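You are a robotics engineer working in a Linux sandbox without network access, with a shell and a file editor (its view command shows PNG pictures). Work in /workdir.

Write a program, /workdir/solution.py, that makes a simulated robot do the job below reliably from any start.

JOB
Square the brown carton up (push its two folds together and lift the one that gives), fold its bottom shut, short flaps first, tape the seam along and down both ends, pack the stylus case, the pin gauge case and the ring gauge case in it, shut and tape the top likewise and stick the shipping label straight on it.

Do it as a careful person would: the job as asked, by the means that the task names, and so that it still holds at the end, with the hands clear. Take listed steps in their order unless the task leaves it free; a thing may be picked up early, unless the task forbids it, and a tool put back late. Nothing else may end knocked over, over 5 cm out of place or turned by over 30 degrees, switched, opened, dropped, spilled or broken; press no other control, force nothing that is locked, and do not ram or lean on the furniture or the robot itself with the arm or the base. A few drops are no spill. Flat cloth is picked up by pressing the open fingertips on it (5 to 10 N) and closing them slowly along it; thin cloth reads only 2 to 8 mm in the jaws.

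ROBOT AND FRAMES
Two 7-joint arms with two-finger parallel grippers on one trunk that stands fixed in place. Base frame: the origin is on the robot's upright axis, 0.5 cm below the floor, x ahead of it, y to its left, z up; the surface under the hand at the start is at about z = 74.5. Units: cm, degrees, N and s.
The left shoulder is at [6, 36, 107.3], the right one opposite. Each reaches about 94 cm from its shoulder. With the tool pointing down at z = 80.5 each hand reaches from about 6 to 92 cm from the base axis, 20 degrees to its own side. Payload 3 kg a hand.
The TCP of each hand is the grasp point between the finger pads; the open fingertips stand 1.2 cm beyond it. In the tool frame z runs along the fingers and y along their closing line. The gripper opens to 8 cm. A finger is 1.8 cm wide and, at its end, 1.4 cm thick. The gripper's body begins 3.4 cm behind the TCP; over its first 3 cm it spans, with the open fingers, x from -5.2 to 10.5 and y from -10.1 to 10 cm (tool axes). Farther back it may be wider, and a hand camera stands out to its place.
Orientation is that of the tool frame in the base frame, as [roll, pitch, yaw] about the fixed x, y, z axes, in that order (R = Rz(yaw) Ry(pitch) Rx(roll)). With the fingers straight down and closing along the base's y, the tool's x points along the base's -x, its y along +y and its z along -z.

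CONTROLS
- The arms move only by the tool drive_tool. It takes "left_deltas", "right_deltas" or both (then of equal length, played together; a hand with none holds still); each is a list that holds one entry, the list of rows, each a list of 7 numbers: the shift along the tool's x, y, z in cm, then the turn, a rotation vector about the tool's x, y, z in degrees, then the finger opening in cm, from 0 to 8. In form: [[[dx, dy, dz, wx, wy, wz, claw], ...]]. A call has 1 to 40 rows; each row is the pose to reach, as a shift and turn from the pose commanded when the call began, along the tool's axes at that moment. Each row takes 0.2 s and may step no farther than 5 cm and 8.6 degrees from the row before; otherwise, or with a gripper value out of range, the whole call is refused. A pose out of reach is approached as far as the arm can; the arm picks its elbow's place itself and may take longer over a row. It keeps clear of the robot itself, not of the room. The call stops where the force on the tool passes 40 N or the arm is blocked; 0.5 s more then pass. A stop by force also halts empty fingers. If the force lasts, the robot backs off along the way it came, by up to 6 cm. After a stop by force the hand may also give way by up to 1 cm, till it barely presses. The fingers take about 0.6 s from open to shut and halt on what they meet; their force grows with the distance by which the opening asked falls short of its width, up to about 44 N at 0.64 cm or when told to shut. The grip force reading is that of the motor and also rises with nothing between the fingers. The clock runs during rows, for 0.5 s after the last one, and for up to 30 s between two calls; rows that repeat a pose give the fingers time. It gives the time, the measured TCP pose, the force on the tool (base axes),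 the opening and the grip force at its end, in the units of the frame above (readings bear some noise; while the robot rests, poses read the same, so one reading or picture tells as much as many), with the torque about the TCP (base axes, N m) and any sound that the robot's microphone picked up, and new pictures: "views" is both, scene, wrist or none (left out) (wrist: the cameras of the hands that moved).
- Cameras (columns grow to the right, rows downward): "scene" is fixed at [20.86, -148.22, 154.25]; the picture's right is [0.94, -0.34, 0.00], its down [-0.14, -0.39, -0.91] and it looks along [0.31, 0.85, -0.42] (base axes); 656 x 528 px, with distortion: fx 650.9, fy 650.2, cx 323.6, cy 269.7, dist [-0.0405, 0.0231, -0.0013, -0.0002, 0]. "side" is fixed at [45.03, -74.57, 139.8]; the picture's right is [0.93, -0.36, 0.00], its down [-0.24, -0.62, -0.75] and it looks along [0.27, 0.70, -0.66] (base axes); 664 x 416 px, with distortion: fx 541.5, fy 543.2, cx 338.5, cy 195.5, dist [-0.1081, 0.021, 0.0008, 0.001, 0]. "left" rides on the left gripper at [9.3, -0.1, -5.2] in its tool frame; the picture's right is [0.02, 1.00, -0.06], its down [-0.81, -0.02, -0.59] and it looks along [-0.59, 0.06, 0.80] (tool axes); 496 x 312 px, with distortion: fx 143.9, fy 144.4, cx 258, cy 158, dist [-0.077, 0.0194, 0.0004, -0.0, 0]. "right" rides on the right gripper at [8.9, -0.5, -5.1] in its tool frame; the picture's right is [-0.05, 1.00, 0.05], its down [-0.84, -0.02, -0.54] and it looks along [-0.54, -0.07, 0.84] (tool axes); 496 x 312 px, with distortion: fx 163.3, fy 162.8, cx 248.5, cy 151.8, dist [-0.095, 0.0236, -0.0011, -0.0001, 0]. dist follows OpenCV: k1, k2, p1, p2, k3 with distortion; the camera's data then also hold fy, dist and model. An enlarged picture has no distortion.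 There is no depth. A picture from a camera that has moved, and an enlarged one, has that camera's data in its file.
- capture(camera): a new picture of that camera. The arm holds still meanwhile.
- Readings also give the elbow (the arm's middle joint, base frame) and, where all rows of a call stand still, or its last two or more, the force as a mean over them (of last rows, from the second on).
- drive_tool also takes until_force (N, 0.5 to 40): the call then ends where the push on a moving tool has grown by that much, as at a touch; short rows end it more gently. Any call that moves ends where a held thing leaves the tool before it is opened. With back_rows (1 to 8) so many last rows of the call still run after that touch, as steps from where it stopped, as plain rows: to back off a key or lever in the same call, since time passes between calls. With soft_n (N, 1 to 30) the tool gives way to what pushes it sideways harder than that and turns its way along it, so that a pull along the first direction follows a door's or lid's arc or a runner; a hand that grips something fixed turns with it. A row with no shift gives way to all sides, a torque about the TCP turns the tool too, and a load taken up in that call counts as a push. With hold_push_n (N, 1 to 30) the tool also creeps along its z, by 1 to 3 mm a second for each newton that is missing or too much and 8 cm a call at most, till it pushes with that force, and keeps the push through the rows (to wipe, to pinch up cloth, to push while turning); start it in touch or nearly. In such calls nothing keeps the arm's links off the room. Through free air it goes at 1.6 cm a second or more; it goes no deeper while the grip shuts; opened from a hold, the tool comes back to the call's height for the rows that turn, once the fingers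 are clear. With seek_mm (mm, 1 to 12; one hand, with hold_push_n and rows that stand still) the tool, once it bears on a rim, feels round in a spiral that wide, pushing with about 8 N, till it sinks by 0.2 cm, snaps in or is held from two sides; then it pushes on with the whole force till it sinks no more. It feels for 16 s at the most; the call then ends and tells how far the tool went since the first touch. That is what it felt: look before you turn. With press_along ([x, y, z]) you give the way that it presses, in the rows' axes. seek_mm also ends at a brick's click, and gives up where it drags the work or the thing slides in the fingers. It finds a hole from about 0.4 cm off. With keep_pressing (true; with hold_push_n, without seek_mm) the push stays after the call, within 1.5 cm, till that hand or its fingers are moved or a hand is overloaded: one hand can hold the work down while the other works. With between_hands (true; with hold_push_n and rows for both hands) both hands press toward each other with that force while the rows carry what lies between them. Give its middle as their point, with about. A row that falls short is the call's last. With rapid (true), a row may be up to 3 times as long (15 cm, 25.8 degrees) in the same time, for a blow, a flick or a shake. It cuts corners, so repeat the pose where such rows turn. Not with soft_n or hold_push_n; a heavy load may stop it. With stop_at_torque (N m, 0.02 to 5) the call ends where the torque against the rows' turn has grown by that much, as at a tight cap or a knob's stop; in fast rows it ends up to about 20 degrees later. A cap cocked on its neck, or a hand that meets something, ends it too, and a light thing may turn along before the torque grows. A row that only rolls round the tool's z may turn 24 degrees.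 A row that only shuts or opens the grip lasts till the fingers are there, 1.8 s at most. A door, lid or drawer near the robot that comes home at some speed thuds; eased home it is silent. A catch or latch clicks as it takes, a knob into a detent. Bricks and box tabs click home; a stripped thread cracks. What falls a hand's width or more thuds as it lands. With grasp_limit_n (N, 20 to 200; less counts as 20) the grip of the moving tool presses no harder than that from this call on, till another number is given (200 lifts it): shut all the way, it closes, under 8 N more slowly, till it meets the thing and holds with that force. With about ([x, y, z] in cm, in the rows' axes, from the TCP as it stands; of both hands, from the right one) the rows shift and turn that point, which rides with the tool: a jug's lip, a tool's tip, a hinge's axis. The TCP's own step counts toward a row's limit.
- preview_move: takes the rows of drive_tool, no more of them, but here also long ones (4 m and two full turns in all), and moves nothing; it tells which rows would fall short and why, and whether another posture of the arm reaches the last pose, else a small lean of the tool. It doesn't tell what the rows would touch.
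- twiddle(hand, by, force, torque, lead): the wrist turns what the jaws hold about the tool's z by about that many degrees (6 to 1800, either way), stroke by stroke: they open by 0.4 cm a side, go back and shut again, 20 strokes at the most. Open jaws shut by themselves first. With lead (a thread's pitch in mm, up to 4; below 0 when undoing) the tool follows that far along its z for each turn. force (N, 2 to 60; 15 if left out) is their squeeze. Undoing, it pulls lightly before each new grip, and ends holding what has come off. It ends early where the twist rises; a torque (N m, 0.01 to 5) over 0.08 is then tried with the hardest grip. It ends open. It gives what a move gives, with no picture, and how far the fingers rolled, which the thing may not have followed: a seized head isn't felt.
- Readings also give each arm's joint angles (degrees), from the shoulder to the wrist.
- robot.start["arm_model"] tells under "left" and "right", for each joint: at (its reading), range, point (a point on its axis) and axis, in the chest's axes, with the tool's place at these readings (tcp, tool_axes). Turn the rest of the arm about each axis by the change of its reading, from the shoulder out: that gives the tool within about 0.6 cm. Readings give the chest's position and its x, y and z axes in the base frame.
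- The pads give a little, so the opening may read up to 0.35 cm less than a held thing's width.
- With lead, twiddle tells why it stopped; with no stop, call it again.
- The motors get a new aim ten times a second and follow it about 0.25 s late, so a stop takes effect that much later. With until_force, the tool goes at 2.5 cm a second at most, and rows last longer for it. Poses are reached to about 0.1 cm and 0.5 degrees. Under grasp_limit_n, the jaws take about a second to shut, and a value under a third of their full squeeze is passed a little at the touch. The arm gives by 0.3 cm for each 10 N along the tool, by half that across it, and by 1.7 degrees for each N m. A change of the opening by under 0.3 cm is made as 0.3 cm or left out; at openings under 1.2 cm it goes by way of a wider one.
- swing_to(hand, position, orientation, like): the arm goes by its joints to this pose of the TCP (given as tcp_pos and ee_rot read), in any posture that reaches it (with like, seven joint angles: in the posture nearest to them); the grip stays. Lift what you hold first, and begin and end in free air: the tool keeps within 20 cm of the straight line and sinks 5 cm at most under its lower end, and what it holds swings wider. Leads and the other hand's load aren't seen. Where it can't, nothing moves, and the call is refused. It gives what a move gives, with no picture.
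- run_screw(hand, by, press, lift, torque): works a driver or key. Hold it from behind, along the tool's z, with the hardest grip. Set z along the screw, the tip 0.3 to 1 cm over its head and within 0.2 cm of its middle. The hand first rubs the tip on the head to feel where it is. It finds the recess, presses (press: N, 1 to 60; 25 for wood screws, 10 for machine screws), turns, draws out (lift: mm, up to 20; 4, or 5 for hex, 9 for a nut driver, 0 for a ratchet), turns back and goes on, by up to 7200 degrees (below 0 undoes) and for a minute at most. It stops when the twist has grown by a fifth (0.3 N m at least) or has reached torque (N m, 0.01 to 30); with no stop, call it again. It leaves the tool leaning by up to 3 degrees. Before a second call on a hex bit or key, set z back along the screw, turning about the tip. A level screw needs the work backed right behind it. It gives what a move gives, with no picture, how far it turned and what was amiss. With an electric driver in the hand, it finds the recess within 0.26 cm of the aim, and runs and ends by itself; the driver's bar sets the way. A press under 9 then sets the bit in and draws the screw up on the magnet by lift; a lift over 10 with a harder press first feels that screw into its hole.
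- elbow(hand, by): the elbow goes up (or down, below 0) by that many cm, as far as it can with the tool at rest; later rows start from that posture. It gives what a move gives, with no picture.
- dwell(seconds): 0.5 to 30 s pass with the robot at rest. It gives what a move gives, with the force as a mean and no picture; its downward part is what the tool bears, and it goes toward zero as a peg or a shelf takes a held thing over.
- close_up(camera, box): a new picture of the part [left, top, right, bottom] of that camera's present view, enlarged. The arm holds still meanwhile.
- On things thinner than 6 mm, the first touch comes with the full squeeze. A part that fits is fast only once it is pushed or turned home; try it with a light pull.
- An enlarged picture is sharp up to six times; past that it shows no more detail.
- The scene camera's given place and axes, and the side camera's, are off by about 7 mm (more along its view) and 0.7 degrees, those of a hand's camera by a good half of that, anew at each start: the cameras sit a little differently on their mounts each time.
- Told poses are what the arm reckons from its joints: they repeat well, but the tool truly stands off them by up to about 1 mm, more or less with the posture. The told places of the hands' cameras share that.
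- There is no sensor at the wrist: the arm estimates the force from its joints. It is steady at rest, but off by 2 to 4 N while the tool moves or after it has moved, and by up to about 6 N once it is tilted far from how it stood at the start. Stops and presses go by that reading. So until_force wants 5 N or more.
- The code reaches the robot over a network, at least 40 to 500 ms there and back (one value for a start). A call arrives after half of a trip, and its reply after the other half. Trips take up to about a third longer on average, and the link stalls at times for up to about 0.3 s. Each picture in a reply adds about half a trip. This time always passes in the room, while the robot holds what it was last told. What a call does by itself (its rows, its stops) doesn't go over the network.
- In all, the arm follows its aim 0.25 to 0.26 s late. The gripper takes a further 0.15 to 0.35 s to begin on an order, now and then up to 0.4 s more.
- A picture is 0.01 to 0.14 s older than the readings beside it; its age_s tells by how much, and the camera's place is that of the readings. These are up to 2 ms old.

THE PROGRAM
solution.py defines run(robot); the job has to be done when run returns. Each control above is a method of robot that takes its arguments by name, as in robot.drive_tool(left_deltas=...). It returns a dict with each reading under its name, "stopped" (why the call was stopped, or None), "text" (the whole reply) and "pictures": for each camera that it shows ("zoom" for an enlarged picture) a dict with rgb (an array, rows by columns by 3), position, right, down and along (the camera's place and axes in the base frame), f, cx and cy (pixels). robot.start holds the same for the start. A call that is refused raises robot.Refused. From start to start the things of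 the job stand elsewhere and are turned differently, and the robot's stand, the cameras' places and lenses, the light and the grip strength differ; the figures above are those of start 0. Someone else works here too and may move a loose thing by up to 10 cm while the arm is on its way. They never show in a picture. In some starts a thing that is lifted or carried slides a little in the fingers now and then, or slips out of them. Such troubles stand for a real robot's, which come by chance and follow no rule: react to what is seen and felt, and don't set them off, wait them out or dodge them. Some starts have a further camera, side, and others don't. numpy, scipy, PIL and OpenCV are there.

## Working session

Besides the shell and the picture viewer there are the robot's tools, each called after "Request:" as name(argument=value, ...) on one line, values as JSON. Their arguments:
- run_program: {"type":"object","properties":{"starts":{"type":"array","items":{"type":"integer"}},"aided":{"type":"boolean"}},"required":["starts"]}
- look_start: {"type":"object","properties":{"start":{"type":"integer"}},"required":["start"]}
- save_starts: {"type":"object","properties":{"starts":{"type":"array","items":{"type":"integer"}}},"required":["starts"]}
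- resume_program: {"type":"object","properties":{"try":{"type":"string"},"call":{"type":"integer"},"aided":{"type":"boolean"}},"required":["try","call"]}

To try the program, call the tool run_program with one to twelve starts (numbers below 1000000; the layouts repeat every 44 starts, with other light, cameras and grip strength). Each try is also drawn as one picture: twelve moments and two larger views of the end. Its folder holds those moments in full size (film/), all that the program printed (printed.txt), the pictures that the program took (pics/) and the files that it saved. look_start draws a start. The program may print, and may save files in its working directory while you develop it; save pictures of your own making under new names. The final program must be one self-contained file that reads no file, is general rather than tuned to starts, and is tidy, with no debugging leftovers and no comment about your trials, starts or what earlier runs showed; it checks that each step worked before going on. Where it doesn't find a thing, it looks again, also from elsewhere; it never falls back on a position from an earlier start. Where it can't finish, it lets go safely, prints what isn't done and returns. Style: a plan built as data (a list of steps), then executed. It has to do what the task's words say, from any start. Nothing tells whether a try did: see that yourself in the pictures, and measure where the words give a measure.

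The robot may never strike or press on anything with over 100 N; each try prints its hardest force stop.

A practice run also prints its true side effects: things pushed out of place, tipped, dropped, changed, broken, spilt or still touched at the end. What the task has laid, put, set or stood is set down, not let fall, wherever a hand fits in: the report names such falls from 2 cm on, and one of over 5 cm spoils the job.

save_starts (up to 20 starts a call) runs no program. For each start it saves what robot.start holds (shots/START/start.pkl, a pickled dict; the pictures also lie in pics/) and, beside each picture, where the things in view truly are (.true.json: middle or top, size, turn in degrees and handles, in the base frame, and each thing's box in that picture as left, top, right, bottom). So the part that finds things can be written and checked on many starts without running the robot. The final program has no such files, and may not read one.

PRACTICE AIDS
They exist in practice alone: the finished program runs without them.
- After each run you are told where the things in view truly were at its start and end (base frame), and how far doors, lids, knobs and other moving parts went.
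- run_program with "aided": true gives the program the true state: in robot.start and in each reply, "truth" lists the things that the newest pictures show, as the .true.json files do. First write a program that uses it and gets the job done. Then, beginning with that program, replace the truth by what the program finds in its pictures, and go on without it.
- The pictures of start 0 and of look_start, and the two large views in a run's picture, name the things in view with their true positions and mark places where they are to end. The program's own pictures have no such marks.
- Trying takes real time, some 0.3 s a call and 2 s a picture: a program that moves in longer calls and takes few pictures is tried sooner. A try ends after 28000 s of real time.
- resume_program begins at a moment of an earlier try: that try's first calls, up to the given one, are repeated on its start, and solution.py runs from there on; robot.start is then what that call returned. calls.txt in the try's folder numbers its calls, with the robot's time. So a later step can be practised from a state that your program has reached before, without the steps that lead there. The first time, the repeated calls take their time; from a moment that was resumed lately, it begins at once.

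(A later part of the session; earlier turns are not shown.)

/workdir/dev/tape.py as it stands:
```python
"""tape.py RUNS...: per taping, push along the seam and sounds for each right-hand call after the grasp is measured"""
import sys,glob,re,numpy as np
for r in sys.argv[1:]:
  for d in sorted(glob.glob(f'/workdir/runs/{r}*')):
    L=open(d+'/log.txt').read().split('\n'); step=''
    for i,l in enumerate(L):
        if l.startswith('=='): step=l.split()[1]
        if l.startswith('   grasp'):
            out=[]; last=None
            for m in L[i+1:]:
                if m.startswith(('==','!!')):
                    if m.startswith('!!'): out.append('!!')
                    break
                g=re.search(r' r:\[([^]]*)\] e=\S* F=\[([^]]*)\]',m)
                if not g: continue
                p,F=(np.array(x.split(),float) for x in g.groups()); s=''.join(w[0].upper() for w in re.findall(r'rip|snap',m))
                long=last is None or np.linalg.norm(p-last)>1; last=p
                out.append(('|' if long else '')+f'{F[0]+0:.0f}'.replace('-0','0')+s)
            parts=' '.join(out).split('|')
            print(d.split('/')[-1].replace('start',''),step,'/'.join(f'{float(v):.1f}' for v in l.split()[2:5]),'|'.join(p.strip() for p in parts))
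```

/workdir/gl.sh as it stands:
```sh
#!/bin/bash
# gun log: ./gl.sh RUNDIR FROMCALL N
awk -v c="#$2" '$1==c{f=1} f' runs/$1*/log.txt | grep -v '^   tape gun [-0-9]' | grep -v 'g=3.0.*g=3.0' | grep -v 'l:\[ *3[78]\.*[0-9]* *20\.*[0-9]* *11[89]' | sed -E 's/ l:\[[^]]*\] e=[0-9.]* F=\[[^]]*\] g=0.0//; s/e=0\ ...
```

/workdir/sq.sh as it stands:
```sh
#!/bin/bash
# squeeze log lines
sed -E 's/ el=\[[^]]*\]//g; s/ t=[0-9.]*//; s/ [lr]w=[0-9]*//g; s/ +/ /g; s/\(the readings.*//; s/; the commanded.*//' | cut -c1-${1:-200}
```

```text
truly, parts that move: brown carton back wall turns from 90 (shut) to 0 (open) degrees: 178 at the start, 45 to 178 on the way, 90.3 at the end; brown carton right wall turns from 90 (shut) to 0 (open) degrees: 2 at the start, 2 to 135 on the way, 89.7 at the end; brown carton back bottom flap turns from 90 (shut) to 0 (open) degrees: 0 at the start, -0.6 to 90.3 on the way, 90 at the end; brown carton right bottom flap turns from 90 (shut) to 0 (open) degrees: -0 at the start, -4 to 108.9 on the way, 89.7 at the end; brown carton back top flap turns from 90 (shut) to 0 (open) degrees: 0 at the start, -138.7 to 90.3 on the way, 90.2 at the end; brown carton right top flap turns from 90 (shut) to 0 (open) degrees: -0 at the start, -138 to 109.5 on the way, 89.9 at the end; brown carton front bottom flap turns from 90 (shut) to 0 (open) degrees: 0 at the start, -0.7 to 90.3 on the way, 90 at the end; brown carton left wall turns from 90 (shut) to 0 (open) degrees: 2 at the start, 2 to 135 on the way, 89.7 at the end
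Could not tape the top: the tape does not stick.

start 51: the program ran to its end; ended at 1129 s after 490 calls; force stops 1, the hardest at 40 N; side effects: none; picture: runs/124_start51/film.png
truly, at the start (base frame, cm): brown carton middle [70.2, -19.6, 74.0], turned -48.0 degrees; stylus case middle [63.0, -5.4, 75.1], turned -153.0 degrees; brown carton inside top [67.2, -22.2, 81.8], turned -48.0 degrees; pin gauge case middle [75.6, 0.6, 75.3], turned -36.0 degrees; ring gauge case middle [54.8, 11.6, 75.4], turned -3.0 degrees; shipping label middle [79.0, 15.7, 81.3], turned -68.0 degrees; brown carton left bottom flap middle [62.9, -23.6, 74.6], turned to 0.0 degrees (shut 90.0, open 0.0); brown carton front bottom flap middle [63.8, -25.2, 74.0], turned to 0.0 degrees (shut 90.0, open 0.0); label feeder middle [81.4, 16.7, 77.5], turned -68.0 degrees; yellow lead plug middle [68.5, 37.5, 74.5], turned 163.0 degrees; brown carton left wall middle [69.0, -18.2, 74.6], turned to 2.0 degrees (shut 90.0, open 0.0); brown carton back bottom flap middle [74.0, -36.6, 74.9], turned to 0.0 degrees (shut 90.0, open 0.0); brown carton left top flap middle [75.0, -12.9, 74.6], turned to 0.0 degrees (shut 90.0, open 0.0); black lead plug middle [65.4, 48.1, 74.5], turned -168.0 degrees; brown carton right bottom flap middle [75.4, -37.7, 74.2], turned to -0.0 degrees (shut 90.0, open 0.0); brown carton front top flap middle [76.5, -13.9, 74.0], turned to 0.0 degrees (shut 90.0, open 0.0)
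truly, at the end (base frame, cm): brown carton middle [58.8, -15.6, 78.6], turned -174.0 degrees; stylus case middle [63.4, -6.6, 75.8], turned -86.0 degrees; brown carton inside top [57.9, -7.8, 74.6], turned -174.0 degrees; pin gauge case middle [53.2, -11.2, 76.0], turned -80.0 degrees; ring gauge case middle [58.5, -5.6, 76.0], turned 95.0 degrees; shipping label middle [58.2, -10.8, 83.4], turned -85.0 degrees; brown carton back top flap middle [57.5, -3.9, 83.2], turned to 90.2 degrees (shut 90.0, open 0.0); brown carton front top flap middle [58.3, -11.7, 83.2], turned to 90.2 degrees (shut 90.0, open 0.0); brown carton right top flap middle [52.2, -8.4, 82.8], turned to 89.9 degrees (shut 90.0, open 0.0); brown carton back wall middle [57.1, 0.0, 78.6], turned to 90.1 degrees (shut 90.0, open 0.0)
truly, parts that move: brown carton left bottom flap turns from 90 (shut) to 0 (open) degrees: 0 at the start, 0 to 109.1 on the way, 89.7 at the end; brown carton front bottom flap turns from 90 (shut) to 0 (open) degrees: 0 at the start, -1.2 to 90.3 on the way, 90 at the end; brown carton left wall turns from 90 (shut) to 0 (open) degrees: 2 at the start, 2 to 134.8 on the way, 89.9 at the end; brown carton back bottom flap turns from 90 (shut) to 0 (open) degrees: 0 at the start, 0 to 90.3 on the way, 90 at the end; brown carton left top flap turns from 90 (shut) to 0 (open) degrees: 0 at the start, -139.1 to 108.4 on the way, 89.9 at the end; brown carton right bottom flap turns from 90 (shut) to 0 (open) degrees: -0 at the start, -3.6 to 109.8 on the way, 89.7 at the end; brown carton front top flap turns from 90 (shut) to 0 (open) degrees: 0 at the start, -139.2 to 90.3 on the way, 90.2 at the end; brown carton back wall turns from 90 (shut) to 0 (open) degrees: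 178 at the start, 45.2 to 178 on the way, 90.1 at the end

start 65: the program ran to its end; ended at 1122 s after 484 calls; force stops 0; side effects: none; picture: runs/124_start65/film.png
truly, at the start (base frame, cm): brown carton middle [58.8, -31.5, 74.2], turned -167.0 degrees; stylus case middle [70.7, -18.8, 75.3], turned 128.0 degrees; brown carton inside top [57.8, -27.3, 81.5], turned -167.0 degrees; pin gauge case middle [67.2, 9.2, 75.5], turned -116.0 degrees; ring gauge case middle [74.0, -12.9, 75.5], turned -46.0 degrees; shipping label middle [76.2, 5.0, 81.5], turned -102.0 degrees; brown carton back wall middle [44.9, -34.7, 75.1], turned to 178.0 degrees (shut 90.0, open 0.0); brown carton right wall middle [42.2, -35.4, 74.5], turned to 2.0 degrees (shut 90.0, open 0.0); label feeder middle [78.7, 4.5, 77.8], turned -102.0 degrees; brown carton back bottom flap middle [42.9, -26.4, 75.1], turned to 0.0 degrees (shut 90.0, open 0.0); brown carton back top flap middle [46.8, -43.1, 75.1], turned to 0.0 degrees (shut 90.0, open 0.0); brown carton right bottom flap middle [40.4, -27.4, 74.5], turned to -0.0 degrees (shut 90.0, open 0.0); brown carton right top flap middle [44.1, -43.3, 74.5], turned to -0.0 degrees (shut 90.0, open 0.0); brown carton front bottom flap middle [56.8, -23.1, 74.2], turned to 0.0 degrees (shut 90.0, open 0.0); brown carton front top flap middle [60.8, -39.8, 74.2], turned to 0.0 degrees (shut 90.0, open 0.0); brown carton left wall middle [61.4, -30.8, 74.8], turned to 2.0 degrees (shut 90.0, open 0.0)
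truly, at the end (base frame, cm): brown carton middle [63.4, -8.5, 79.1], turned -5.0 degrees; stylus case middle [57.9, -13.9, 76.0], turned 85.0 degrees; brown carton inside top [62.7, -15.8, 74.8], turned -5.0 degrees; pin gauge case middle [67.3, -16.7, 76.2], turned -97.0 degrees; ring gauge case middle [62.8, -12.4, 76.1], turned -5.0 degrees; shipping label middle [62.0, -18.2, 84.2], turned -95.0 degrees; brown carton back top flap middle [62.5, -19.5, 84.0], turned to 90.3 degrees (shut 90.0, open 0.0); brown carton left top flap middle [56.4, -15.2, 83.6], turned to 90.0 degrees (shut 90.0, open 0.0); brown carton front top flap middle [63.0, -12.1, 84.0], turned to 90.2 degrees (shut 90.0, open 0.0); brown carton back wall middle [62.1, -23.1, 79.1], turned to 90.3 degrees (shut 90.0, open 0.0); brown carton left wall middle [52.8, -14.9, 79.1], turned to 89.7 degrees (shut 90.0, open 0.0)
truly, parts that move: brown carton back wall turns from 90 (shut) to 0 (open) degrees: 178 at the start, 45.7 to 178 on the way, 90.3 at the end; brown carton right wall turns from 90 (shut) to 0 (open) degrees: 2 at the start, 2 to 134.3 on the way, 89.7 at the end; brown carton back bottom flap turns from 90 (shut) to 0 (open) degrees: 0 at the start, -0.1 to 90.3 on the way, 90 at the end; brown carton back top flap turns from 90 (shut) to 0 (open) degrees: 0 at the start, -139.9 to 90.3 on the way, 90.3 at the end; brown carton right bottom flap turns from 90 (shut) to 0 (open) degrees: -0 at the start, -3.8 to 109.8 on the way, 89.7 at the end; brown carton right top flap turns from 90 (shut) to 0 (open) degrees: -0 at the start, -140 to 109.3 on the way, 90 at the end; brown carton front bottom flap turns from 90 (shut) to 0 (open) degrees: 0 at the start, -1.4 to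 90.3 on the way, 90 at the end; brown carton front top flap turns from 90 (shut) to 0 (open) degrees: 0 at the start, -138.4 to 90.4 on the way, 90.2 at the end
Could not press the label down: a pose is out of reach.
```

```bash
cd /workdir; python3 dev/tape.py 124; grep -n '^==\|^!!' runs/124_start106/log.txt | cut -c1-140 | sed -n '7,14p'; c=$(grep -m1 '^== 7' runs/124_start106/log.txt | grep -o '[0-9]*)' | tr -d ')'); ./gl.sh 124_start106 $((c+1)) 75
```

```text
124_105 7 4.9/2.6/8.6 |-3 -1 3R|5R|-1R -2 -1 -2 -2R -2|-1RRRR|1|-2 -2 -1 -3R|-9R|-9S|-2
124_105 17 5.1/2.7/8.9 |-2 -1 2R|5R|-1 -2 -2 -2R -1|0RRRR|-1|0 -1 -1 -7R|-7R|-10S|-4
124_107 7 5.1/2.6/8.5 |-1 -1 2 4R|4R|1 -1 -1 -1R -2|2RRR|0R|0 0 -2 -6R|-6R|-7S|0
124_107 17 4.9/2.5/8.9 |0 0 3 3R|4R|-1 -1 -2R 0|3RRR|-1RR|1 1 -3 -6|-6RSR|-10RS|1
124_108 7 5.0/2.6/16.7 |3 3 5 6R|7R|1 1 2 1R 1|4RRRR|3|2 3 1 -1R|-1R|-4S|1
124_108 17 4.9/2.7/16.4 |4 5 6 7R|6R|2 2 2R 1|4RRRR|3|2 2 2 -1R|0 1 -1 !!
124_108 17 4.9/2.7/16.4 |4 5 7 7R|6R|3R 2 3R 3|4RRRR|2|4 3 3 2R|0R|-2SRS|3
124_124 7 5.0/2.5/8.3 |0 1 3 7R|8R|1 2 2 2R 1 1|5RRRR|0|2 0 -2R|-4R|-5S|0
124_124 17 4.8/2.5/8.9 |2 1 4 5R|7R|2 2 2 1R 1|2RRRR|1|3 3 0 -3R|-6R|-4S|-1
124_46 7 5.0/2.5/8.2 |-2 0 4R|2R|-1R 0 -2R -2|-1RRRR|-2|-3 -4 -3 -8R|-9R|-8S|-4
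124_46 17 5.2/2.8/7.5 |-2 -2 3R|3R|-1 -3 -3R|1RRR|-3|-2 -1 -9|-8 -9 -10 !!
124_46 17 5.0/2.6/8.5 |-3 0 4R|3R|-2 -2 -2R -2|0RRRR|-1|-2 -3 -4 -5 -10R|-10RSR|-8SRS|-1
124_51 7 4.8/2.3/7.5 |3 4R|8R|2R 2 3 3R 2|4RRRR|2|1 0 -3R|-4R|-7S|0
124_51 17 5.1/2.5/8.8 |2 2 4 7R|8R|3 3 3 2R 2|3RRRR|2|2 -1 -6R|-6RSR|-9SRS|0
124_65 7 4.8/2.7/10.3 |0 -1 2 3R|4R|-1 -1 -1R -1 -1|2RRRR|0|1 0 0 -4R|-4 -2R|-8S|0
124_65 17 4.9/2.6/17.5 |0 -1 2 4R|4R|0 0 0 0R 0|3RRR|-2RR|0 -3 -5R|-4 -5RSR|-10S|-1
124_81 7 4.7/2.8/7.1 |-3 -2 3|3RR|-2 -2 -2 -2 -2R -2 -2|0RRRR|-1|-2 -1 -1 -3R|-7RR|-6S|-2
124_81 17 5.0/2.5/7.5 |-1 1 2R|3R|-1R -1 -2 -2R -2|0RRRR|-1|-1 -1 -2 -2 -8R|-5RSR|-7SRS|-1
124_82 7 4.9/2.4/18.4 |-4 -5 -3 -1 0 0 0R|-1R|-4R -4 -5R -6|-3RRRR|-4|-5 -6 -8 -9 -9 -9 -9 -10R|-8R|-13S|-4
124_82 17 4.9/2.6/17.2 |-3 -3 0 1 1R|0R|-4R -4 -4 -5R -5|-1RRRR|-4|-5 -6 -8 -8 -9 -9 -9R|-6R|-10SRS|-3
124_83 7 4.8/2.2/7.3 |1 4 5R|5R|1 0 0 1 0R 1|2RRRR|1|1 -2 -1 -6R|-5R|-6S|0
124_83 17 4.5/2.7/7.0 |2 3 4R|3R|1R 0 0R 0|1RRRR|0|-2 -2 -2 -1 -3R|-4RSR|-6S|-1
124_88 7 4.8/2.5/17.0 |3 2 5 6R|6R|2 2 2 2R 2|4RRRR|2 2 !!
124_88 7 4.7/2.9/17.6 |2 3 5 7R|6R|2 2 2 2R 2|4RRRR|2|2 1 1 -2 -2R|-2RR|-3S|1
124_88 17 4.9/2.6/17.2 |1 2 5 5R|6R|3 2 2 2 1R 1|4RRRR|1|1 1 -2R|-3R|-3S|1
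164:== 6 fold the long bottom flaps (call 159)
194:== 7 tape the bottom (call 190)
205:!! Failed('stopped in row 22 (right hand): the held thing left the tool; the commanded pose is now the measured one') ['tape_seam:1886',
223:== 7 tape the bottom (call 223)
376:!! Failed('the tape gun could not be picked up') ['tape_seam:1886', 'raise_gun:1863', 'take:1480']
381:== 7 tape the bottom (call 384)
526:!! Failed('the tape gun could not be picked up') ['tape_seam:1886', 'raise_gun:1863', 'take:1480']
531:== 7 tape the bottom (call 537)
#191 r:[ 74 -57.2 92.5] g=8.0 
 tape gun found 1.72 69.73 -57.87 9.41 74.75 1.00 0.00 
#194 r:[ 74.2 -57.1 81.4] g=6.0 
#195 r:[ 74.7 -57.1 77.5] g=6.0 
#196 r:[ 74.7 -57.1 77.5] g=2.2 
#197 r:[ 74.7 -57.1 77.5] g=2.2 
#198 r:[ 74.5 -57.1 83.4] g=2.2 
#199 r:[ 75.5 -22.8 103.2] g=1.1 stopped in row 22 (right hand): the held thing left the tool
!! Failed('stopped in row 22 (right hand): the held thing left the tool
#205 r:[ 38.7 -44.5 114.7] g=0.0 
 carton 0.83 56.75 -16.47 5.73 74.75 89.26 85.00 49.56 
 tape gun found 0.86 83.43 -7.38 274.51 74.75 1.00 0.00 
== 7 tape the bottom (call 223)
#224 r:[ 68.7 -19.6 103.8] g=8.0 
 tape gun found 0.92 84.05 -7.94 272.15 74.75 1.00 1.00 
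 tape gun found 0.64 83.51 -8.21 94.41 74.75 1.00 0.00 
#244 l:[ 64.1 8.9 103.7] g=8.0 r:[ 38.7 -44.5 114.7] g=0.0 
 tape gun found 0.82 84.01 -7.47 273.42 74.75 0.97 0.00 
 tape gun found 0.73 83.53 -8.24 94.25 74.75 1.00 0.00 
#264 l:[ 64.1 8.8 103.8] g=8.0 r:[ 38.8 -44.5 114.8] g=0.0 
 tape gun found 0.82 84.01 -7.49 273.47 74.75 0.97 0.00 
 tape gun found 0.72 83.48 -8.19 94.26 74.75 1.00 0.00 
#284 l:[ 64.1 8.9 103.8] g=8.0 r:[ 38.8 -44.5 114.7] g=0.0 
 tape gun found 0.85 84.00 -7.49 273.26 74.75 0.97 0.00 
 tape gun found 0.75 83.50 -8.24 94.14 74.75 1.00 0.00 
#304 l:[ 64 8.9 103.8] g=8.0 r:[ 38.7 -44.5 114.8] g=0.0 
 tape gun found 0.83 84.02 -7.47 273.18 74.75 0.97 0.00 
 tape gun found 0.74 83.53 -8.25 94.25 74.75 1.00 0.00 
#324 l:[ 64.2 8.8 103.7] g=8.0 r:[ 38.7 -44.4 114.8] g=0.0 
 tape gun found 0.84 83.97 -7.48 273.24 74.75 0.98 0.00 
 tape gun found 0.74 83.67 -8.32 95.67 74.75 0.99 0.00 
#345 l:[ 64.1 8.7 103.8] g=8.0 r:[ 38.7 -44.5 114.7] g=0.0 
 tape gun found 1.00 84.11 -8.41 93.21 74.75 0.96 0.00 
#348 
#349 
#350 
#351 
#352 
#353 
#354 
#355 r:[ 66.4 -15 103.8] g=8.0 
 tape gun found 0.29 82.27 -19.93 426.14 74.75 0.97 0.00 
#365 r:[ 37.9 -28 119 ] g=0.0 
 tape gun found 0.69 83.87 -8.77 94.36 74.75 0.95 0.00 
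!! Failed('the tape gun could not be picked up') ['tape_seam:1886', 'raise_gun:1863', 'take:1480']
#382 r:[ 38.7 -44.5 114.7] g=0.0 
 carton 0.79 54.77 -20.43 8.96 74.75 88.71 85.00 49.32 
== 7 tape the bottom (call 384)
#385 l:[ 64.6 8.3 103.8] g=8.0 r:[ 38 -48.4 114.7] g=0.0 
 tape gun found 0.88 84.02 -7.48 273.23 74.75 0.97 0.00 
 tape gun found 0.79 83.41 -7.41 274.51 74.75 1.00 0.00 
#405 r:[ 68.8 -19.7 103.7] g=8.0 
 tape gun found 0.92 84.05 -7.98 272.44 74.75 1.00 1.00 
 tape gun found 0.90 83.47 -7.40 274.57 74.75 0.98 0.00 
#422 r:[ 68.8 -19.7 103.8] g=8.0 
 tape gun found 0.94 84.06 -8.07 272.21 74.75 0.99 1.00 
 tape gun found 0.89 83.41 -7.37 274.46 74.75 1.00 0.00 
#443 r:[ 68.6 -19.6 103.8] g=8.0 
 tape gun found 0.90 84.03 -8.02 271.96 74.75 0.99 1.00 
 tape gun found 0.90 83.51 -7.36 275.39 74.75 0.99 0.00 
#464 r:[ 67.9 -19.9 103.8] g=8.0 
 tape gun found 0.98 83.99 -8.00 272.24 74.75 1.00 1.00 
 tape gun found 0.90 83.56 -7.47 275.48 74.75 0.99 0.00 
#480 r:[ 68 -20 103.7] g=8.0 
 tape gun found 0.96 84.02 -8.07 271.95 74.75 0.99 1.00 
 tape gun found 0.85 83.46 -7.45 274.57 74.75 1.00 0.00 
#500 r:[ 68.6 -19.8 103.8] g=8.0 
 tape gun found 0.93 84.04 -8.00 272.02 74.75 1.00 1.00 
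 tape gun found 0.90 83.33 -7.39 274.56 74.75 1.00 0.00 
#515 r:[ 68.6 -19.7 103.8] g=8.0 
 tape gun found 0.95 83.99 -7.94 272.24 74.75 1.00 1.00 
 tape gun found 0.91 83.58 -7.53 274.44 74.75 0.98 0.00 
!! Failed('the tape gun could not be picked up') ['tape_seam:1886', 'raise_gun:1863', 'take:1480']
#535 r:[ 38 -48.4 114.7] g=0.0 
 carton 0.83 54.81 -20.50 8.64 74.75 89.19 85.00 49.64 
```

View /workdir/runs/124_start106/film.png

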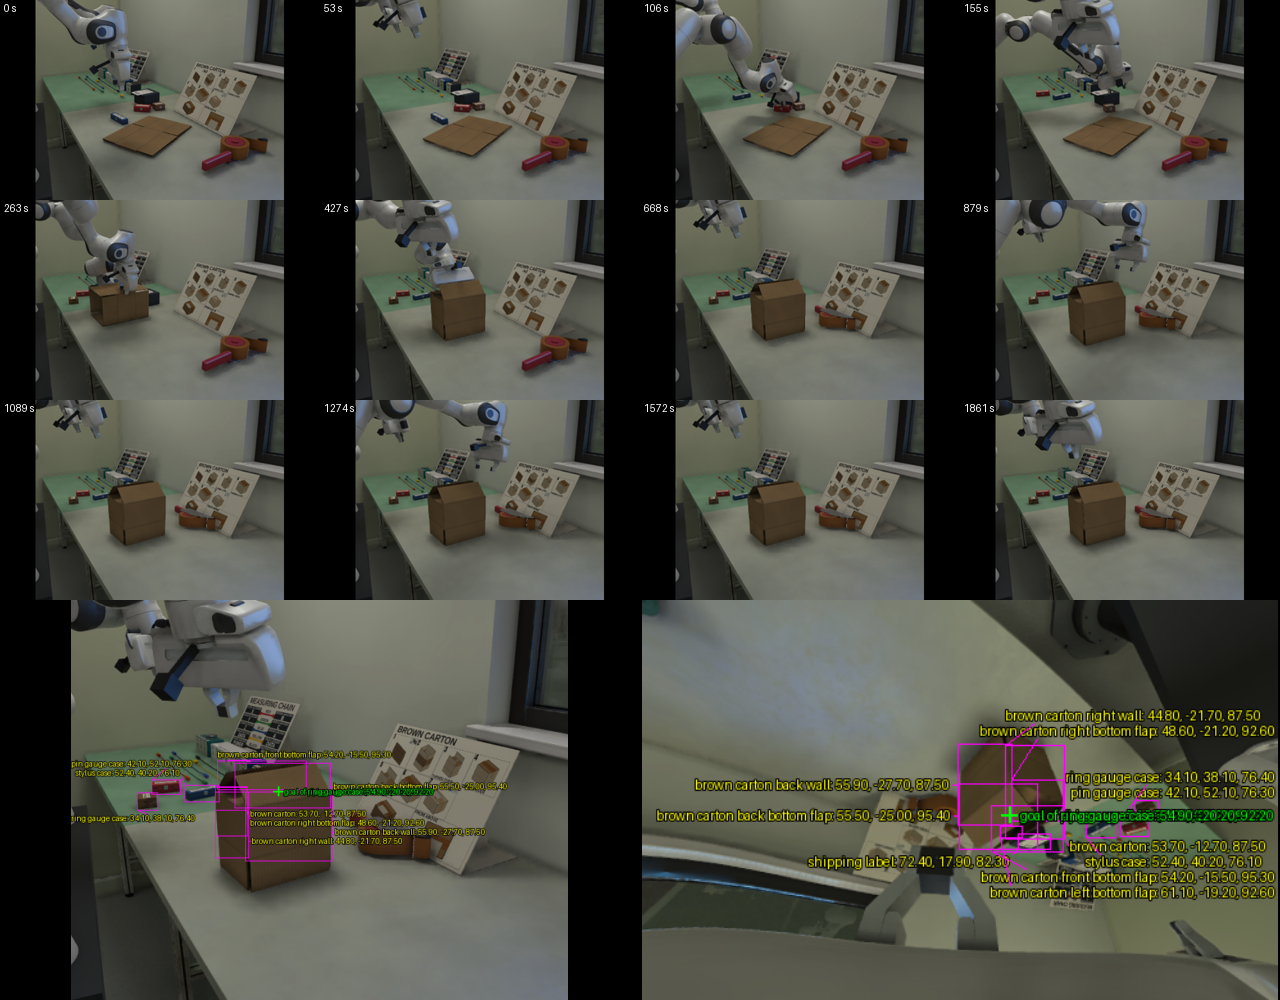

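```bash
cd /workdir; sed -n '223,250p' runs/124_start106/log.txt | ./sq.sh 120; ls runs/124_start106/fit_2[0-4]*tape*; cat src/40_find.py
```

```text
== 7 tape the bottom (call 223)
#224 r:[ 68.7 -19.6 103.8] e=0.06 F=[ 0 1 -0] g=8.0 l:[ 38.8 12.4 114.7] e=0.11 F=[-1 2 -1] g=0.0 
 tape gun 0.29 83.78 -7.92 273.82 74.75 1.01 1.00 
 tape gun 0.63 84.05 -7.94 272.15 74.75 1.00 1.00 
 tape gun 0.20 83.53 -7.64 612.02 74.75 1.00 0.00 
 tape gun 0.29 83.33 -7.50 613.25 74.75 1.00 0.00 
 tape gun found 0.92 84.05 -7.94 272.15 74.75 1.00 1.00 
#228 l:[ 38.1 20.1 119.1] e=0.15 F=[-1 0 0] g=0.0 r:[ 38 -28 119] e=0.08 F=[ 0 2 -2] g=0.0 
#231 l:[ 38.1 20 119.1] e=0.09 F=[-2 2 -0] g=0.0 r:[ 38 -28 119] e=0.04 F=[1 0 0] g=0.0 
 tape gun 0.19 83.11 -8.43 92.56 74.75 0.99 0.00 
 tape gun 0.45 83.51 -8.21 94.41 74.75 1.00 0.00 
 tape gun 0.16 83.73 -14.70 96.14 74.75 0.99 0.00 
 tape gun 0.38 84.36 -14.72 99.53 74.75 0.99 0.00 
 tape gun 0.15 91.79 -14.73 145.02 74.75 0.98 3.00 
 tape gun 0.25 92.11 -14.87 143.30 74.75 0.99 3.00 
 tape gun 0.13 79.78 -0.42 323.80 74.75 1.01 1.00 
 tape gun 0.18 80.26 -0.72 320.42 74.75 1.03 1.00 
 tape gun 0.12 73.09 3.15 310.98 74.75 1.03 2.00 
 tape gun 0.15 73.57 2.99 311.33 74.75 1.03 2.00 
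 tape gun found 0.64 83.51 -8.21 94.41 74.75 1.00 0.00 
#244 l:[ 64.1 8.9 103.7] e=0.13 F=[ 0 -2 -0] g=8.0 r:[ 38.7 -44.5 114.7] e=0.06 F=[-0 0 -1] g=0.0 
 tape gun 0.25 83.87 -7.52 272.84 74.75 0.98 0.00 
 tape gun 0.58 84.01 -7.47 273.42 74.75 0.97 0.00 
 tape gun 0.04 83.77 -10.79 440.23 74.75 1.00 0.00 
 tape gun 0.54 84.07 -8.28 453.67 74.75 0.98 0.00 
 tape gun found 0.82 84.01 -7.47 273.42 74.75 0.97 0.00 
#248 l:[ 38.1 20.1 119 ] e=0.12 F=[-1 -1 -0] g=0.0 r:[ 38 -28 119] e=0.04 F=[-1 -3 -2] g=0.0 
#251 l:[ 38.1 20 119 ] e=0.11 F=[-2 2 -1] g=0.0 r:[ 38 -28 119] e=0.05 F=[-1 0 1] g=0.0 
runs/124_start106/fit_214_tape.jpg
runs/124_start106/fit_215_tape.jpg
runs/124_start106/fit_216_tape.jpg
runs/124_start106/fit_217_tape.jpg
runs/124_start106/fit_218_tape.jpg
runs/124_start106/fit_219_tape.jpg
runs/124_start106/fit_220_tape.jpg
runs/124_start106/fit_221_tape.jpg
runs/124_start106/fit_222_tape.jpg
runs/124_start106/fit_223_tape.jpg
runs/124_start106/fit_226_tape.jpg
runs/124_start106/fit_227_tape.jpg
runs/124_start106/fit_234_tape.jpg
runs/124_start106/fit_235_tape.jpg
runs/124_start106/fit_236_tape.jpg
runs/124_start106/fit_237_tape.jpg
runs/124_start106/fit_238_tape.jpg
runs/124_start106/fit_239_tape.jpg
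runs/124_start106/fit_240_tape.jpg
runs/124_start106/fit_241_tape.jpg
runs/124_start106/fit_242_tape.jpg
runs/124_start106/fit_243_tape.jpg
runs/124_start106/fit_246_tape.jpg
runs/124_start106/fit_247_tape.jpg


# ---------------------------------------------------------------- finding things

AREA = np.stack(np.meshgrid(np.arange(10., 115), np.arange(-100., 80), [0.], indexing='ij'), -1)[:, :, 0]
BENCH_TOP = 74.5  # roughly, until it has been felt


def overhead(views, colour, z):
    """How much each cm of the area has a colour at a height, in the views that show it."""
    weights = [view.read(view.clear, AREA + z * Z) for view in views]
    tints = [view.read(view.tint(colour), AREA + z * Z) for view in views]
    return np.min([np.where(w > .5, t, 1) for t, w in zip(tints, weights)], 0) * (np.max(weights, 0) > .5)


def find_flat_carton(views):
    """The rough values of the flat carton."""
    card = ndimage.uniform_filter(overhead(views, 'card', BENCH_TOP), 17)
    x, y, _ = AREA[np.unravel_index(card.argmax(), card.shape)]
    guesses = [np.array([x, y, 0, BENCH_TOP, length, breadth, 14]) for length, breadth in product((30.5, 33, 35.5), (22.5, 25))]
    _, values = strongest(search(flat_carton, guess, 'card', views, 9, range(-90, 90, 6), cell=1) for guess in guesses)
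    support, values = fit(flat_carton, values, (3, 3, 10, 1.5, 2, 2, 0), 'card', views, (2, 1.6, 1, .6))
    if card.max() < .7 or support < .2:
        raise Failed('the flat carton is not to be seen')
    return values


def read_slots(views, values):
    """The dark slots between the flaps tell the carton's width, and which fold is which."""
    x, y, yaw, z, length, breadth, _ = values
    along = np.arange(-6, 6, .05)
    across = np.r_[np.linspace(1, 5.5, 20) - breadth / 2, breadth / 2 - np.linspace(1, 5.5, 20)]
    points = apply(level(x, y, z + 1.27, yaw), block(along, across, (0,))).reshape(len(along), -1, 3)
    light = sum(view.read(view.light, points).mean(1) for view in views)
    rise = ndimage.gaussian_filter1d(light, 2, order=1)
    dip = np.roll(rise, 7) - np.roll(rise, -7)
    slot = along[np.where(abs(abs(along) - 2.7) < 2, dip, 0).argmin()]
    return np.array([x, y, wrap(yaw + 180 * (slot > 0)), z, length, breadth, length / 2 - abs(slot)])


def calibrate(views, values):
    """Fit the flat carton and the mounts of both cameras to the same pictures."""
    eyes = list({id(view.eye): view.eye for view in views}.values())

    def shape(all_values):
        for eye, error in zip(eyes, all_values[7:].reshape(-1, 6)):
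            eye['mount'] = error.copy()
        for view in views:
            view.mount(view.eye['mount'])
        return flat_carton(all_values[:7])
    start = np.r_[values, np.zeros(6 * len(eyes))]
    slack = [9, 9, 20, 0, 9, 9, 0] + [.8] * 6 * len(eyes)
    support, fitted = fit(shape, start, slack, 'card', views, (2, 1.4, 1, .6, .5, .4))
    shape(fitted)
    return support, fitted[:7]


def clearest(views, place):
    """Of each camera's views the one that shows most of a place's surroundings."""
    around = place + block(range(-8, 9, 2), range(-8, 9, 2), (0, 4))
    ranked = sorted(views, key=lambda view: view.read(view.clear, around).sum())
    return list({id(view.eye): view for view in ranked}.values())


def find_near(kind, values, views, radius):
    """The best match of a thing round a place, as (score, values)."""
    views, colour = clearest(views, values[[0, 1, 3]]), kind.colours[int(values[5])]
    score, values = search(kind.shape, values, colour, views, radius, range(0, symmetry_of(kind, values), 6))
    support, values = fit(kind.shape, values, [2, 2, 15, 0, .05], colour, views, (1.2, .7, .5))
    return (score + support) / 2, values


def find_fallen(kind, values, views, radius):
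    """The best match round a place for each face that a thing may rest on."""
    return [find_near(kind, np.r_[values[:5], face], views, radius) for face in range(len(kind.colours))]


def find_anywhere(kind, views, carton, fallen=False):
    """The matches of a thing on the bare bench round the carton, as (score, values)."""
    z = carton[3]
    seen = np.max([view.read(view.clear, AREA + z * Z) for view in views], 0)
    bare = ndimage.gaussian_filter(overhead(views, 'bench', z), 8) / (ndimage.gaussian_filter(seen, 8) + .05)
    near = ramp(np.linalg.norm(AREA[..., :2] - carton[:2], axis=2), 75 + 25 * fallen, 50)
    blobs = sum(ndimage.gaussian_filter(overhead([view], kind.colours[0], z + 2), 2) for view in views) * ramp(bare, 0, .4) * near
    peaks = blobs * (blobs == ndimage.maximum_filter(blobs, 9))
    size = max(np.abs(np.concatenate(kind.shape(upright_at(0, 0, 0, 0)))).max(), 4)
    matches = []
    for k in np.argsort(-peaks, None)[:int(np.clip(60 / size, 4, 10))]:
        around = kind, upright_at(*AREA.reshape(-1, 3)[k], z), views, size
        matches += [(score * ramp(bare.flat[k], -.1, .45) * near.flat[k], values)
                    for score, values in (find_fallen(*around) if fallen else [find_near(*around)])]
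    return matches


def find_edge(views, carton):
    """The bench's front edge as (normal toward the bench, offset)."""
    ground = AREA + carton[3] * Z
    seen = [ndimage.minimum_filter(view.read(view.clear, ground), 7) > .9 for view in views]
    slopes = [slope(view.read(image, ground)) * sighted[..., None]
              for view, sighted in zip(views, seen) for image in (view.light, view.warm, view.green)]
    best = -np.inf, X, 0
    for yaw in np.arange(-30, 30.1, .5):
        normal = heading(yaw)
        lines = np.int32(np.maximum(ground @ normal, 0) + .5).ravel()
        votes = sum(abs(np.bincount(lines, np.tanh(s @ normal[1::-1] / .08).ravel())) for s in slopes)
        votes = (votes - ndimage.median_filter(votes, 15))[20:int(np.clip(carton[:2] @ normal[:2] - 10, 21, 45))]
        if votes.max() > best[0]:
            best = votes.max(), normal, 20 + votes.argmax()
    return best[1:]


def find_leaflet(views, z):
    """The leaflet stands where its brown drawings agree in two views. Gives its frame and half its width."""
    sheet = block((0,), np.arange(-75, 50, .5), np.arange(1, 25, .5)).reshape(250, 48, 3)
    drawings = []
    for view in views:
        image = cv2.GaussianBlur(view.warm - view.light / 2, (0, 0), 1.2)
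        image = image - cv2.morphologyEx(image, cv2.MORPH_OPEN, np.ones((35, 35)))
        drawings.append(ramp(image, .15, .5) * ramp(view.warm - view.eye['cast'][0], .15, .3))

    def stand(yaw, distance):
        return pose(distance * heading(yaw) + z * Z, rot(Z, yaw) @ rot(Y, 22))

    def seen(plane, points):
        pixels = [view.pixels(view.flat(apply(stand(*plane), points))) for view in views]
        return [(sample(image, at), sample(view.clear, at)) for view, image, at in zip(views, drawings, pixels)]

    def agreement(plane):
        (left, left_clear), (right, right_clear) = seen(plane, sheet[::2, ::2])
        both = left_clear * right_clear
        return (2 * both * left * right).sum() / ((both * (left ** 2 + right ** 2)).sum() + 60)
    plane = max(product(range(-30, 31, 2), range(62, 112)), key=agreement)
    inked = np.max([image * clear for image, clear in seen(plane, sheet)], 0)
    shared = np.min([image * clear for image, clear in seen(plane, sheet)], 0).sum(1)
    runs, count = ndimage.label(ndimage.binary_closing(inked.sum(1) > 2.5, np.ones(16)))
    if not count or agreement(plane) < .25:
        raise Failed('the leaflet is not to be seen')
    sideways = sheet[runs == 1 + np.bincount(runs, shared)[1:].argmax(), 0, 1]
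    return stand(*plane) @ pose(sideways.mean() * Y), 21.5 + abs(np.ptp(sideways) - 36) / 2


def find_clutter(views, z):
    """The cm of the area that show more than plain bench or mat in every view of them."""
    ground = AREA + z * Z
    plain = np.zeros(AREA.shape[:2], bool)
    for view in views:
        images = [view.read(image, ground) for image in (view.light, view.warm, 2 * view.green)]
        marks = sum(abs(image - ndimage.median_filter(image, 9)) for image in images)
        plain |= (marks < .3) & (view.read(view.clear, ground) > .5)
    return ndimage.binary_closing(~plain, np.ones((5, 5)))
```

```bash
cd /workdir && cat src/30_vision.py; ./mont.py 2 1 runs/124_start106/fit_226_tape.jpg runs/124_start106/fit_246_tape.jpg runs/124_start106/fit_234_tape.jpg runs/124_start106/fit_235_tape.jpg
```

```text
# ---------------------------------------------------------------- vision

# For each colour: how much a pixel has it, and what grows toward it at an edge.
COLOURS = {
    'card': lambda warm, green, light: (ramp(warm, .3, .5) * ramp(green, -.25, -.15), warm),
    'brown': lambda warm, green, light: (ramp(warm - 2 * green, .25, .5) * ramp(green, -.3, -.2), warm - 2.5 * green - .8 * light),
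    'red': lambda warm, green, light: (ramp(green, -.1, -.22), -2.5 * green),
    'blue': lambda warm, green, light: (ramp(warm, -.2, -.4) * ramp(green, .25, .15), -1.2 * warm - .6 * light),
    'black': lambda warm, green, light: (ramp(light, -.8, -1.2) * ramp(abs(warm + .1), .6, .4), -.8 * light),
    'white': lambda warm, green, light: (ramp(light, -.9, -.5) * ramp(warm, .4, .25), .8 * light - warm),
    'bench': lambda warm, green, light: (ramp(abs(warm + .05), .25, .17) * ramp(abs(green), .1, .05) * ramp(light, -1.3, -1), None),
    'orange or shiny': lambda warm, green, light: (ramp(glow := np.maximum(warm - green, light - np.median(light)), .4, .7), glow),
}
GAMMA = 2.2  # edges are blurred evenly only in linear light


def strongest(matches):
    return max(matches, key=lambda match: match[0])


def sample(image, pixels, outside=0.):
    flat = pixels.reshape(-1, 2).T
    values = ndimage.map_coordinates(image, flat[::-1], order=1, cval=outside)
    return values.reshape(pixels.shape[:-1])


class View:
    """A picture of a hand's camera. The eye holds that camera's colour cast and the error of its mount."""

    def __init__(self, picture, tool, opening, eye):
        self.picture, self.tool, self.eye = picture, tool, eye
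        self.mount(eye['mount'])
        logs = np.log(cv2.GaussianBlur(np.float32(picture['rgb']), (0, 0), .8) + 6)
        red, green, blue = np.moveaxis(logs, 2, 0)
        self.warm, self.green, self.light = red - blue, green - (red + blue) / 2, logs.mean(2)
        self.planes = np.moveaxis(np.float32(picture['rgb']), 2, 0) ** GAMMA
        self.clear = np.ones_like(red)
        self.clear = self.without(apply(tool, part) for part in hand_parts(opening)).clear

    def mount(self, error):
        turn = self.tool[:3, :3]
        told = np.column_stack([self.picture[k] for k in ('right', 'down', 'along')])
        self.place = self.picture['position'] + turn @ error[:3]
        self.axes = cv2.Rodrigues(turn @ np.radians(error[3:]))[0] @ told

    def without(self, bodies):
        """This view with what some convex bodies cover left out."""
        view = copy(self)
        for body in bodies:
            view.clear = view.clear * (1 - self.cover(body))
        return view

    def cover(self, body):
        """The pixels that a convex body covers."""
        corners = np.float32(np.clip(self.flat(body), -20, 20))
        hull = cv2.convexHull(corners)[:, 0]
        rim = np.concatenate(np.linspace(hull, np.roll(hull, -1, 0), 12, axis=1))
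        return cv2.fillPoly(np.zeros_like(self.clear), [np.int32(self.pixels(rim).round())], 1)

    def flat(self, points):
        seen = (points - self.place) @ self.axes
        return seen[..., :2] / np.maximum(seen[..., 2:], .3)

    def pixels(self, flat):
        p = self.picture
        if p.get('dist') is not None:
            k1, k2, p1, p2 = p['dist'][:4]
            near = np.clip(flat, -3, 3)
            r2 = np.minimum((near ** 2).sum(-1, keepdims=True), 6)
            flat = flat * (1 + r2 * (k1 + r2 * k2) + 2 * (near @ [p2, p1])[..., None]) + r2 * [p2, p1]
        return flat * [p['f'], p.get('fy', p['f'])] + [p['cx'], p['cy']]

    def read(self, image, points):
        return sample(image, self.pixels(self.flat(points)))

    def hues(self):
        warm, green = self.eye['cast']
        return self.warm - warm, self.green - green, self.light - np.percentile(self.light[::4, ::4], 97)

    def tint(self, name):
        return COLOURS[name](*self.hues())[0]

    def contrast(self, name):
        return COLOURS[name](*self.hues())[1]

    def balance(self, points):
        """Take the commonest pale colour at these points of the bench for grey."""
        seen = points[self.read(self.clear, points) > .9]
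        hues = np.column_stack([self.read(self.warm, seen), self.read(self.green, seen)])
        cast = np.median(hues[(abs(hues) < [.55, .2]).all(1)], 0)
        for _ in range(4):
            cast = np.median(hues[(abs(hues - cast) < [.18, .07]).all(1)], 0)
        self.eye['cast'] = cast


def slope(image):
    return np.dstack([ndimage.gaussian_filter(image, .8, order=order) for order in ((0, 1), (1, 0))])


def search(shape, start, colour, views, radius, yaws, cell=.5):
    """Slide and turn a shape (x, y, yaw, ...) to where it covers its colour best. Gives (score, values)."""
    points = np.concatenate(shape(start))
    middle = np.array([start[0], start[1], points[:, 2].mean()])
    turned = [np.r_[start[:2], start[2] + yaw, start[3:]] for yaw in yaws]
    steps, scores = int(radius / cell), 0
    for view in views:
        def shadow(body):
            rays = body - view.place
            far = (middle[2] - view.place[2]) / np.minimum(rays[:, 2:], -4)
            return (view.place + rays * far - middle)[:, 1::-1] / cell
        shadows = [[shadow(body) for body in shape(values)] for values in turned]
        half = int(min(max(abs(s).max() for bodies in shadows for s in bodies), 50 / cell)) + 6
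        span = np.arange(-half - steps, half + steps + 1) * cell
        ground = middle + span[:, None, None] * X + span[:, None] * Y
        pixels = view.pixels(view.flat(ground))
        edges = slope(sample(view.contrast(colour), pixels))
        edges /= np.hypot(np.linalg.norm(edges, axis=2, keepdims=True), .07)
        seen = np.dstack([sample(view.tint(colour), pixels) - .5, edges])
        seen = np.float32(seen * ndimage.minimum_filter(sample(view.clear, pixels), 7)[..., None])
        maps = []
        for bodies in shadows:
            inside = np.zeros((2 * half + 1,) * 2, np.float32)
            for body in bodies:
                cv2.fillConvexPoly(inside, cv2.convexHull(np.int32((body + half) * 16)), 1, shift=4)
            around = cv2.dilate(inside, np.ones((7, 7))) - inside
            rim = slope(inside)
            pattern = np.dstack([inside / inside.sum() - around / around.sum(), rim / np.linalg.norm(rim, axis=2).sum()])
            maps.append(cv2.matchTemplate(seen, pattern, cv2.TM_CCORR) / 2)
        scores = scores + np.array(maps) / len(views)
    best, i, j = np.unravel_index(scores.argmax(), scores.shape)
    turned[best][:2] += (i - steps) * cell, (j - steps) * cell
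    return scores.max(), turned[best]


def outline(bodies, view):
    """Points of the bodies' outline in a view, as (corner, next corner, share), and their outward normals."""
    corners = np.concatenate(bodies)
    flat = view.flat(corners)
    first = np.cumsum([0] + [len(body) for body in bodies])
    hulls, marks = [], []
    for k, (low, high) in enumerate(zip(first, first[1:])):
        a = low + cv2.convexHull(np.float32(flat[low:high]), returnPoints=False).ravel()
        b = np.roll(a, -1)
        along = flat[b] - flat[a]
        length = np.linalg.norm(along, axis=1) + 1e-9
        hulls.append((a, b, length, along[:, ::-1] * [1, -1] / length[:, None]))
    pitch = min(np.ptp(flat, axis=0).max(), 2) / 40
    for k, (a, b, length, normal) in enumerate(hulls):
        ends = np.cumsum(length)
        at = np.arange(pitch / 2, ends[-1], pitch)
        edge = np.searchsorted(ends, at)
        marks.append((np.full(len(at), k), a[edge], b[edge], 1 - (ends[edge] - at) / length[edge], normal[edge]))
    owner, a, b, share, normal = map(np.concatenate, zip(*marks))
    share = share[:, None]
    beside = view.flat(corners[a] + share * (corners[b] - corners[a])) + normal * pitch * .7
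    keep = np.ones(len(a), bool)
    for k, (starts, _, _, normals) in enumerate(hulls):
        for probe in (beside, beside - normal * pitch * .65):
            keep &= (owner == k) | ((probe @ normals.T) > (flat[starts] * normals).sum(1)).any(1)
    return a[keep], b[keep], share[keep], normal[keep]


def trace(bodies, view, contrast, span):
    """Look for edges within span of the bodies' outline.

    Gives a function that tells how far other corners leave the outline off those edges, and the number of
    points that were in sight."""
    a, b, share, normal = outline(bodies, view)
    corners = np.concatenate(bodies)
    points = corners[a] + share * (corners[b] - corners[a])
    depth = np.maximum((points - view.place) @ view.axes[:, 2], 1)
    step = np.maximum(span / 10 / depth, .4 / view.picture['f'])[:, None]
    start = view.flat(points)
    pixels = view.pixels(start[:, None] + (step * np.arange(-15, 16))[..., None] * normal[:, None])
    drop = ndimage.gaussian_filter1d(-sample(contrast, pixels), 1.8, order=1)[:, 4:-4] * 4.5
    crest = (drop[:, 1:-1] >= drop[:, :-2]) & (drop[:, 1:-1] > drop[:, 2:])
    worth = crest * np.tanh(drop[:, 1:-1] / .4) * (1 - .4 * np.linspace(-1, 1, 21) ** 2)
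    best = 1 + worth.argmax(1)
    change = sum(ndimage.gaussian_filter1d(sample(plane, pixels), 1.5, order=1) ** 2 for plane in view.planes)
    offset, reach = best - 11., np.maximum(1.5 / view.picture['f'] / step, 2)
    for _ in range(4):
        weight = change * np.exp(-((np.arange(-15, 16) - offset[:, None]) / reach) ** 2 / 2) + 1e-9
        offset = weight @ np.arange(-15, 16) / weight.sum(1)
    sighted = sample(view.clear, pixels).min(1) > .9
    ok = sighted & (worth.max(1) > .25)
    edge = start + normal * step * offset[:, None]
    a, b, share, normal, depth, edge = (v[ok] for v in (a, b, share, normal, depth, edge))

    def misses(moved):
        return ((view.flat(moved[a] + share * (moved[b] - moved[a])) - edge) * normal).sum(1) * depth
    return misses, sighted.sum()


def fit(shape, start, slack, colour, views, spans=(1.6, 1, .6, .4)):
    """Fit a shape's outline to its colour's edges. Slack tells how far each value may be off.

    Gives (the share of the outline that meets an edge, values)."""
    start, slack = np.array(start, float), np.array(slack, float)
    values, free = start.copy(), np.flatnonzero(slack)
    contrasts = [view.contrast(colour) for view in views]
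    for span in spans:
        bodies = shape(values)
        traces = [trace(bodies, view, contrast, span) for view, contrast in zip(views, contrasts)]

        def misses(at):
            corners = np.concatenate(shape(at))
            return np.concatenate([miss(corners) for miss, _ in traces])
        miss = misses(values)
        slopes = np.column_stack([(misses(values + .01 * np.eye(len(values))[k]) - miss) / .01 for k in free])
        change = np.zeros(len(free))
        for scale in (span, span / 2, span / 4, span / 4):
            weight = 6 / (1 + ((miss + slopes @ change) / scale) ** 2) ** 2
            change = -np.linalg.solve(slopes.T * weight @ slopes + np.diag(slack[free] ** -2),
                                      slopes.T @ (weight * miss) + (values - start)[free] / slack[free] ** 2)
        values[free] += change
    return (abs(misses(values)) < .3).sum() / max(sum(count for _, count in traces), 40), values
```

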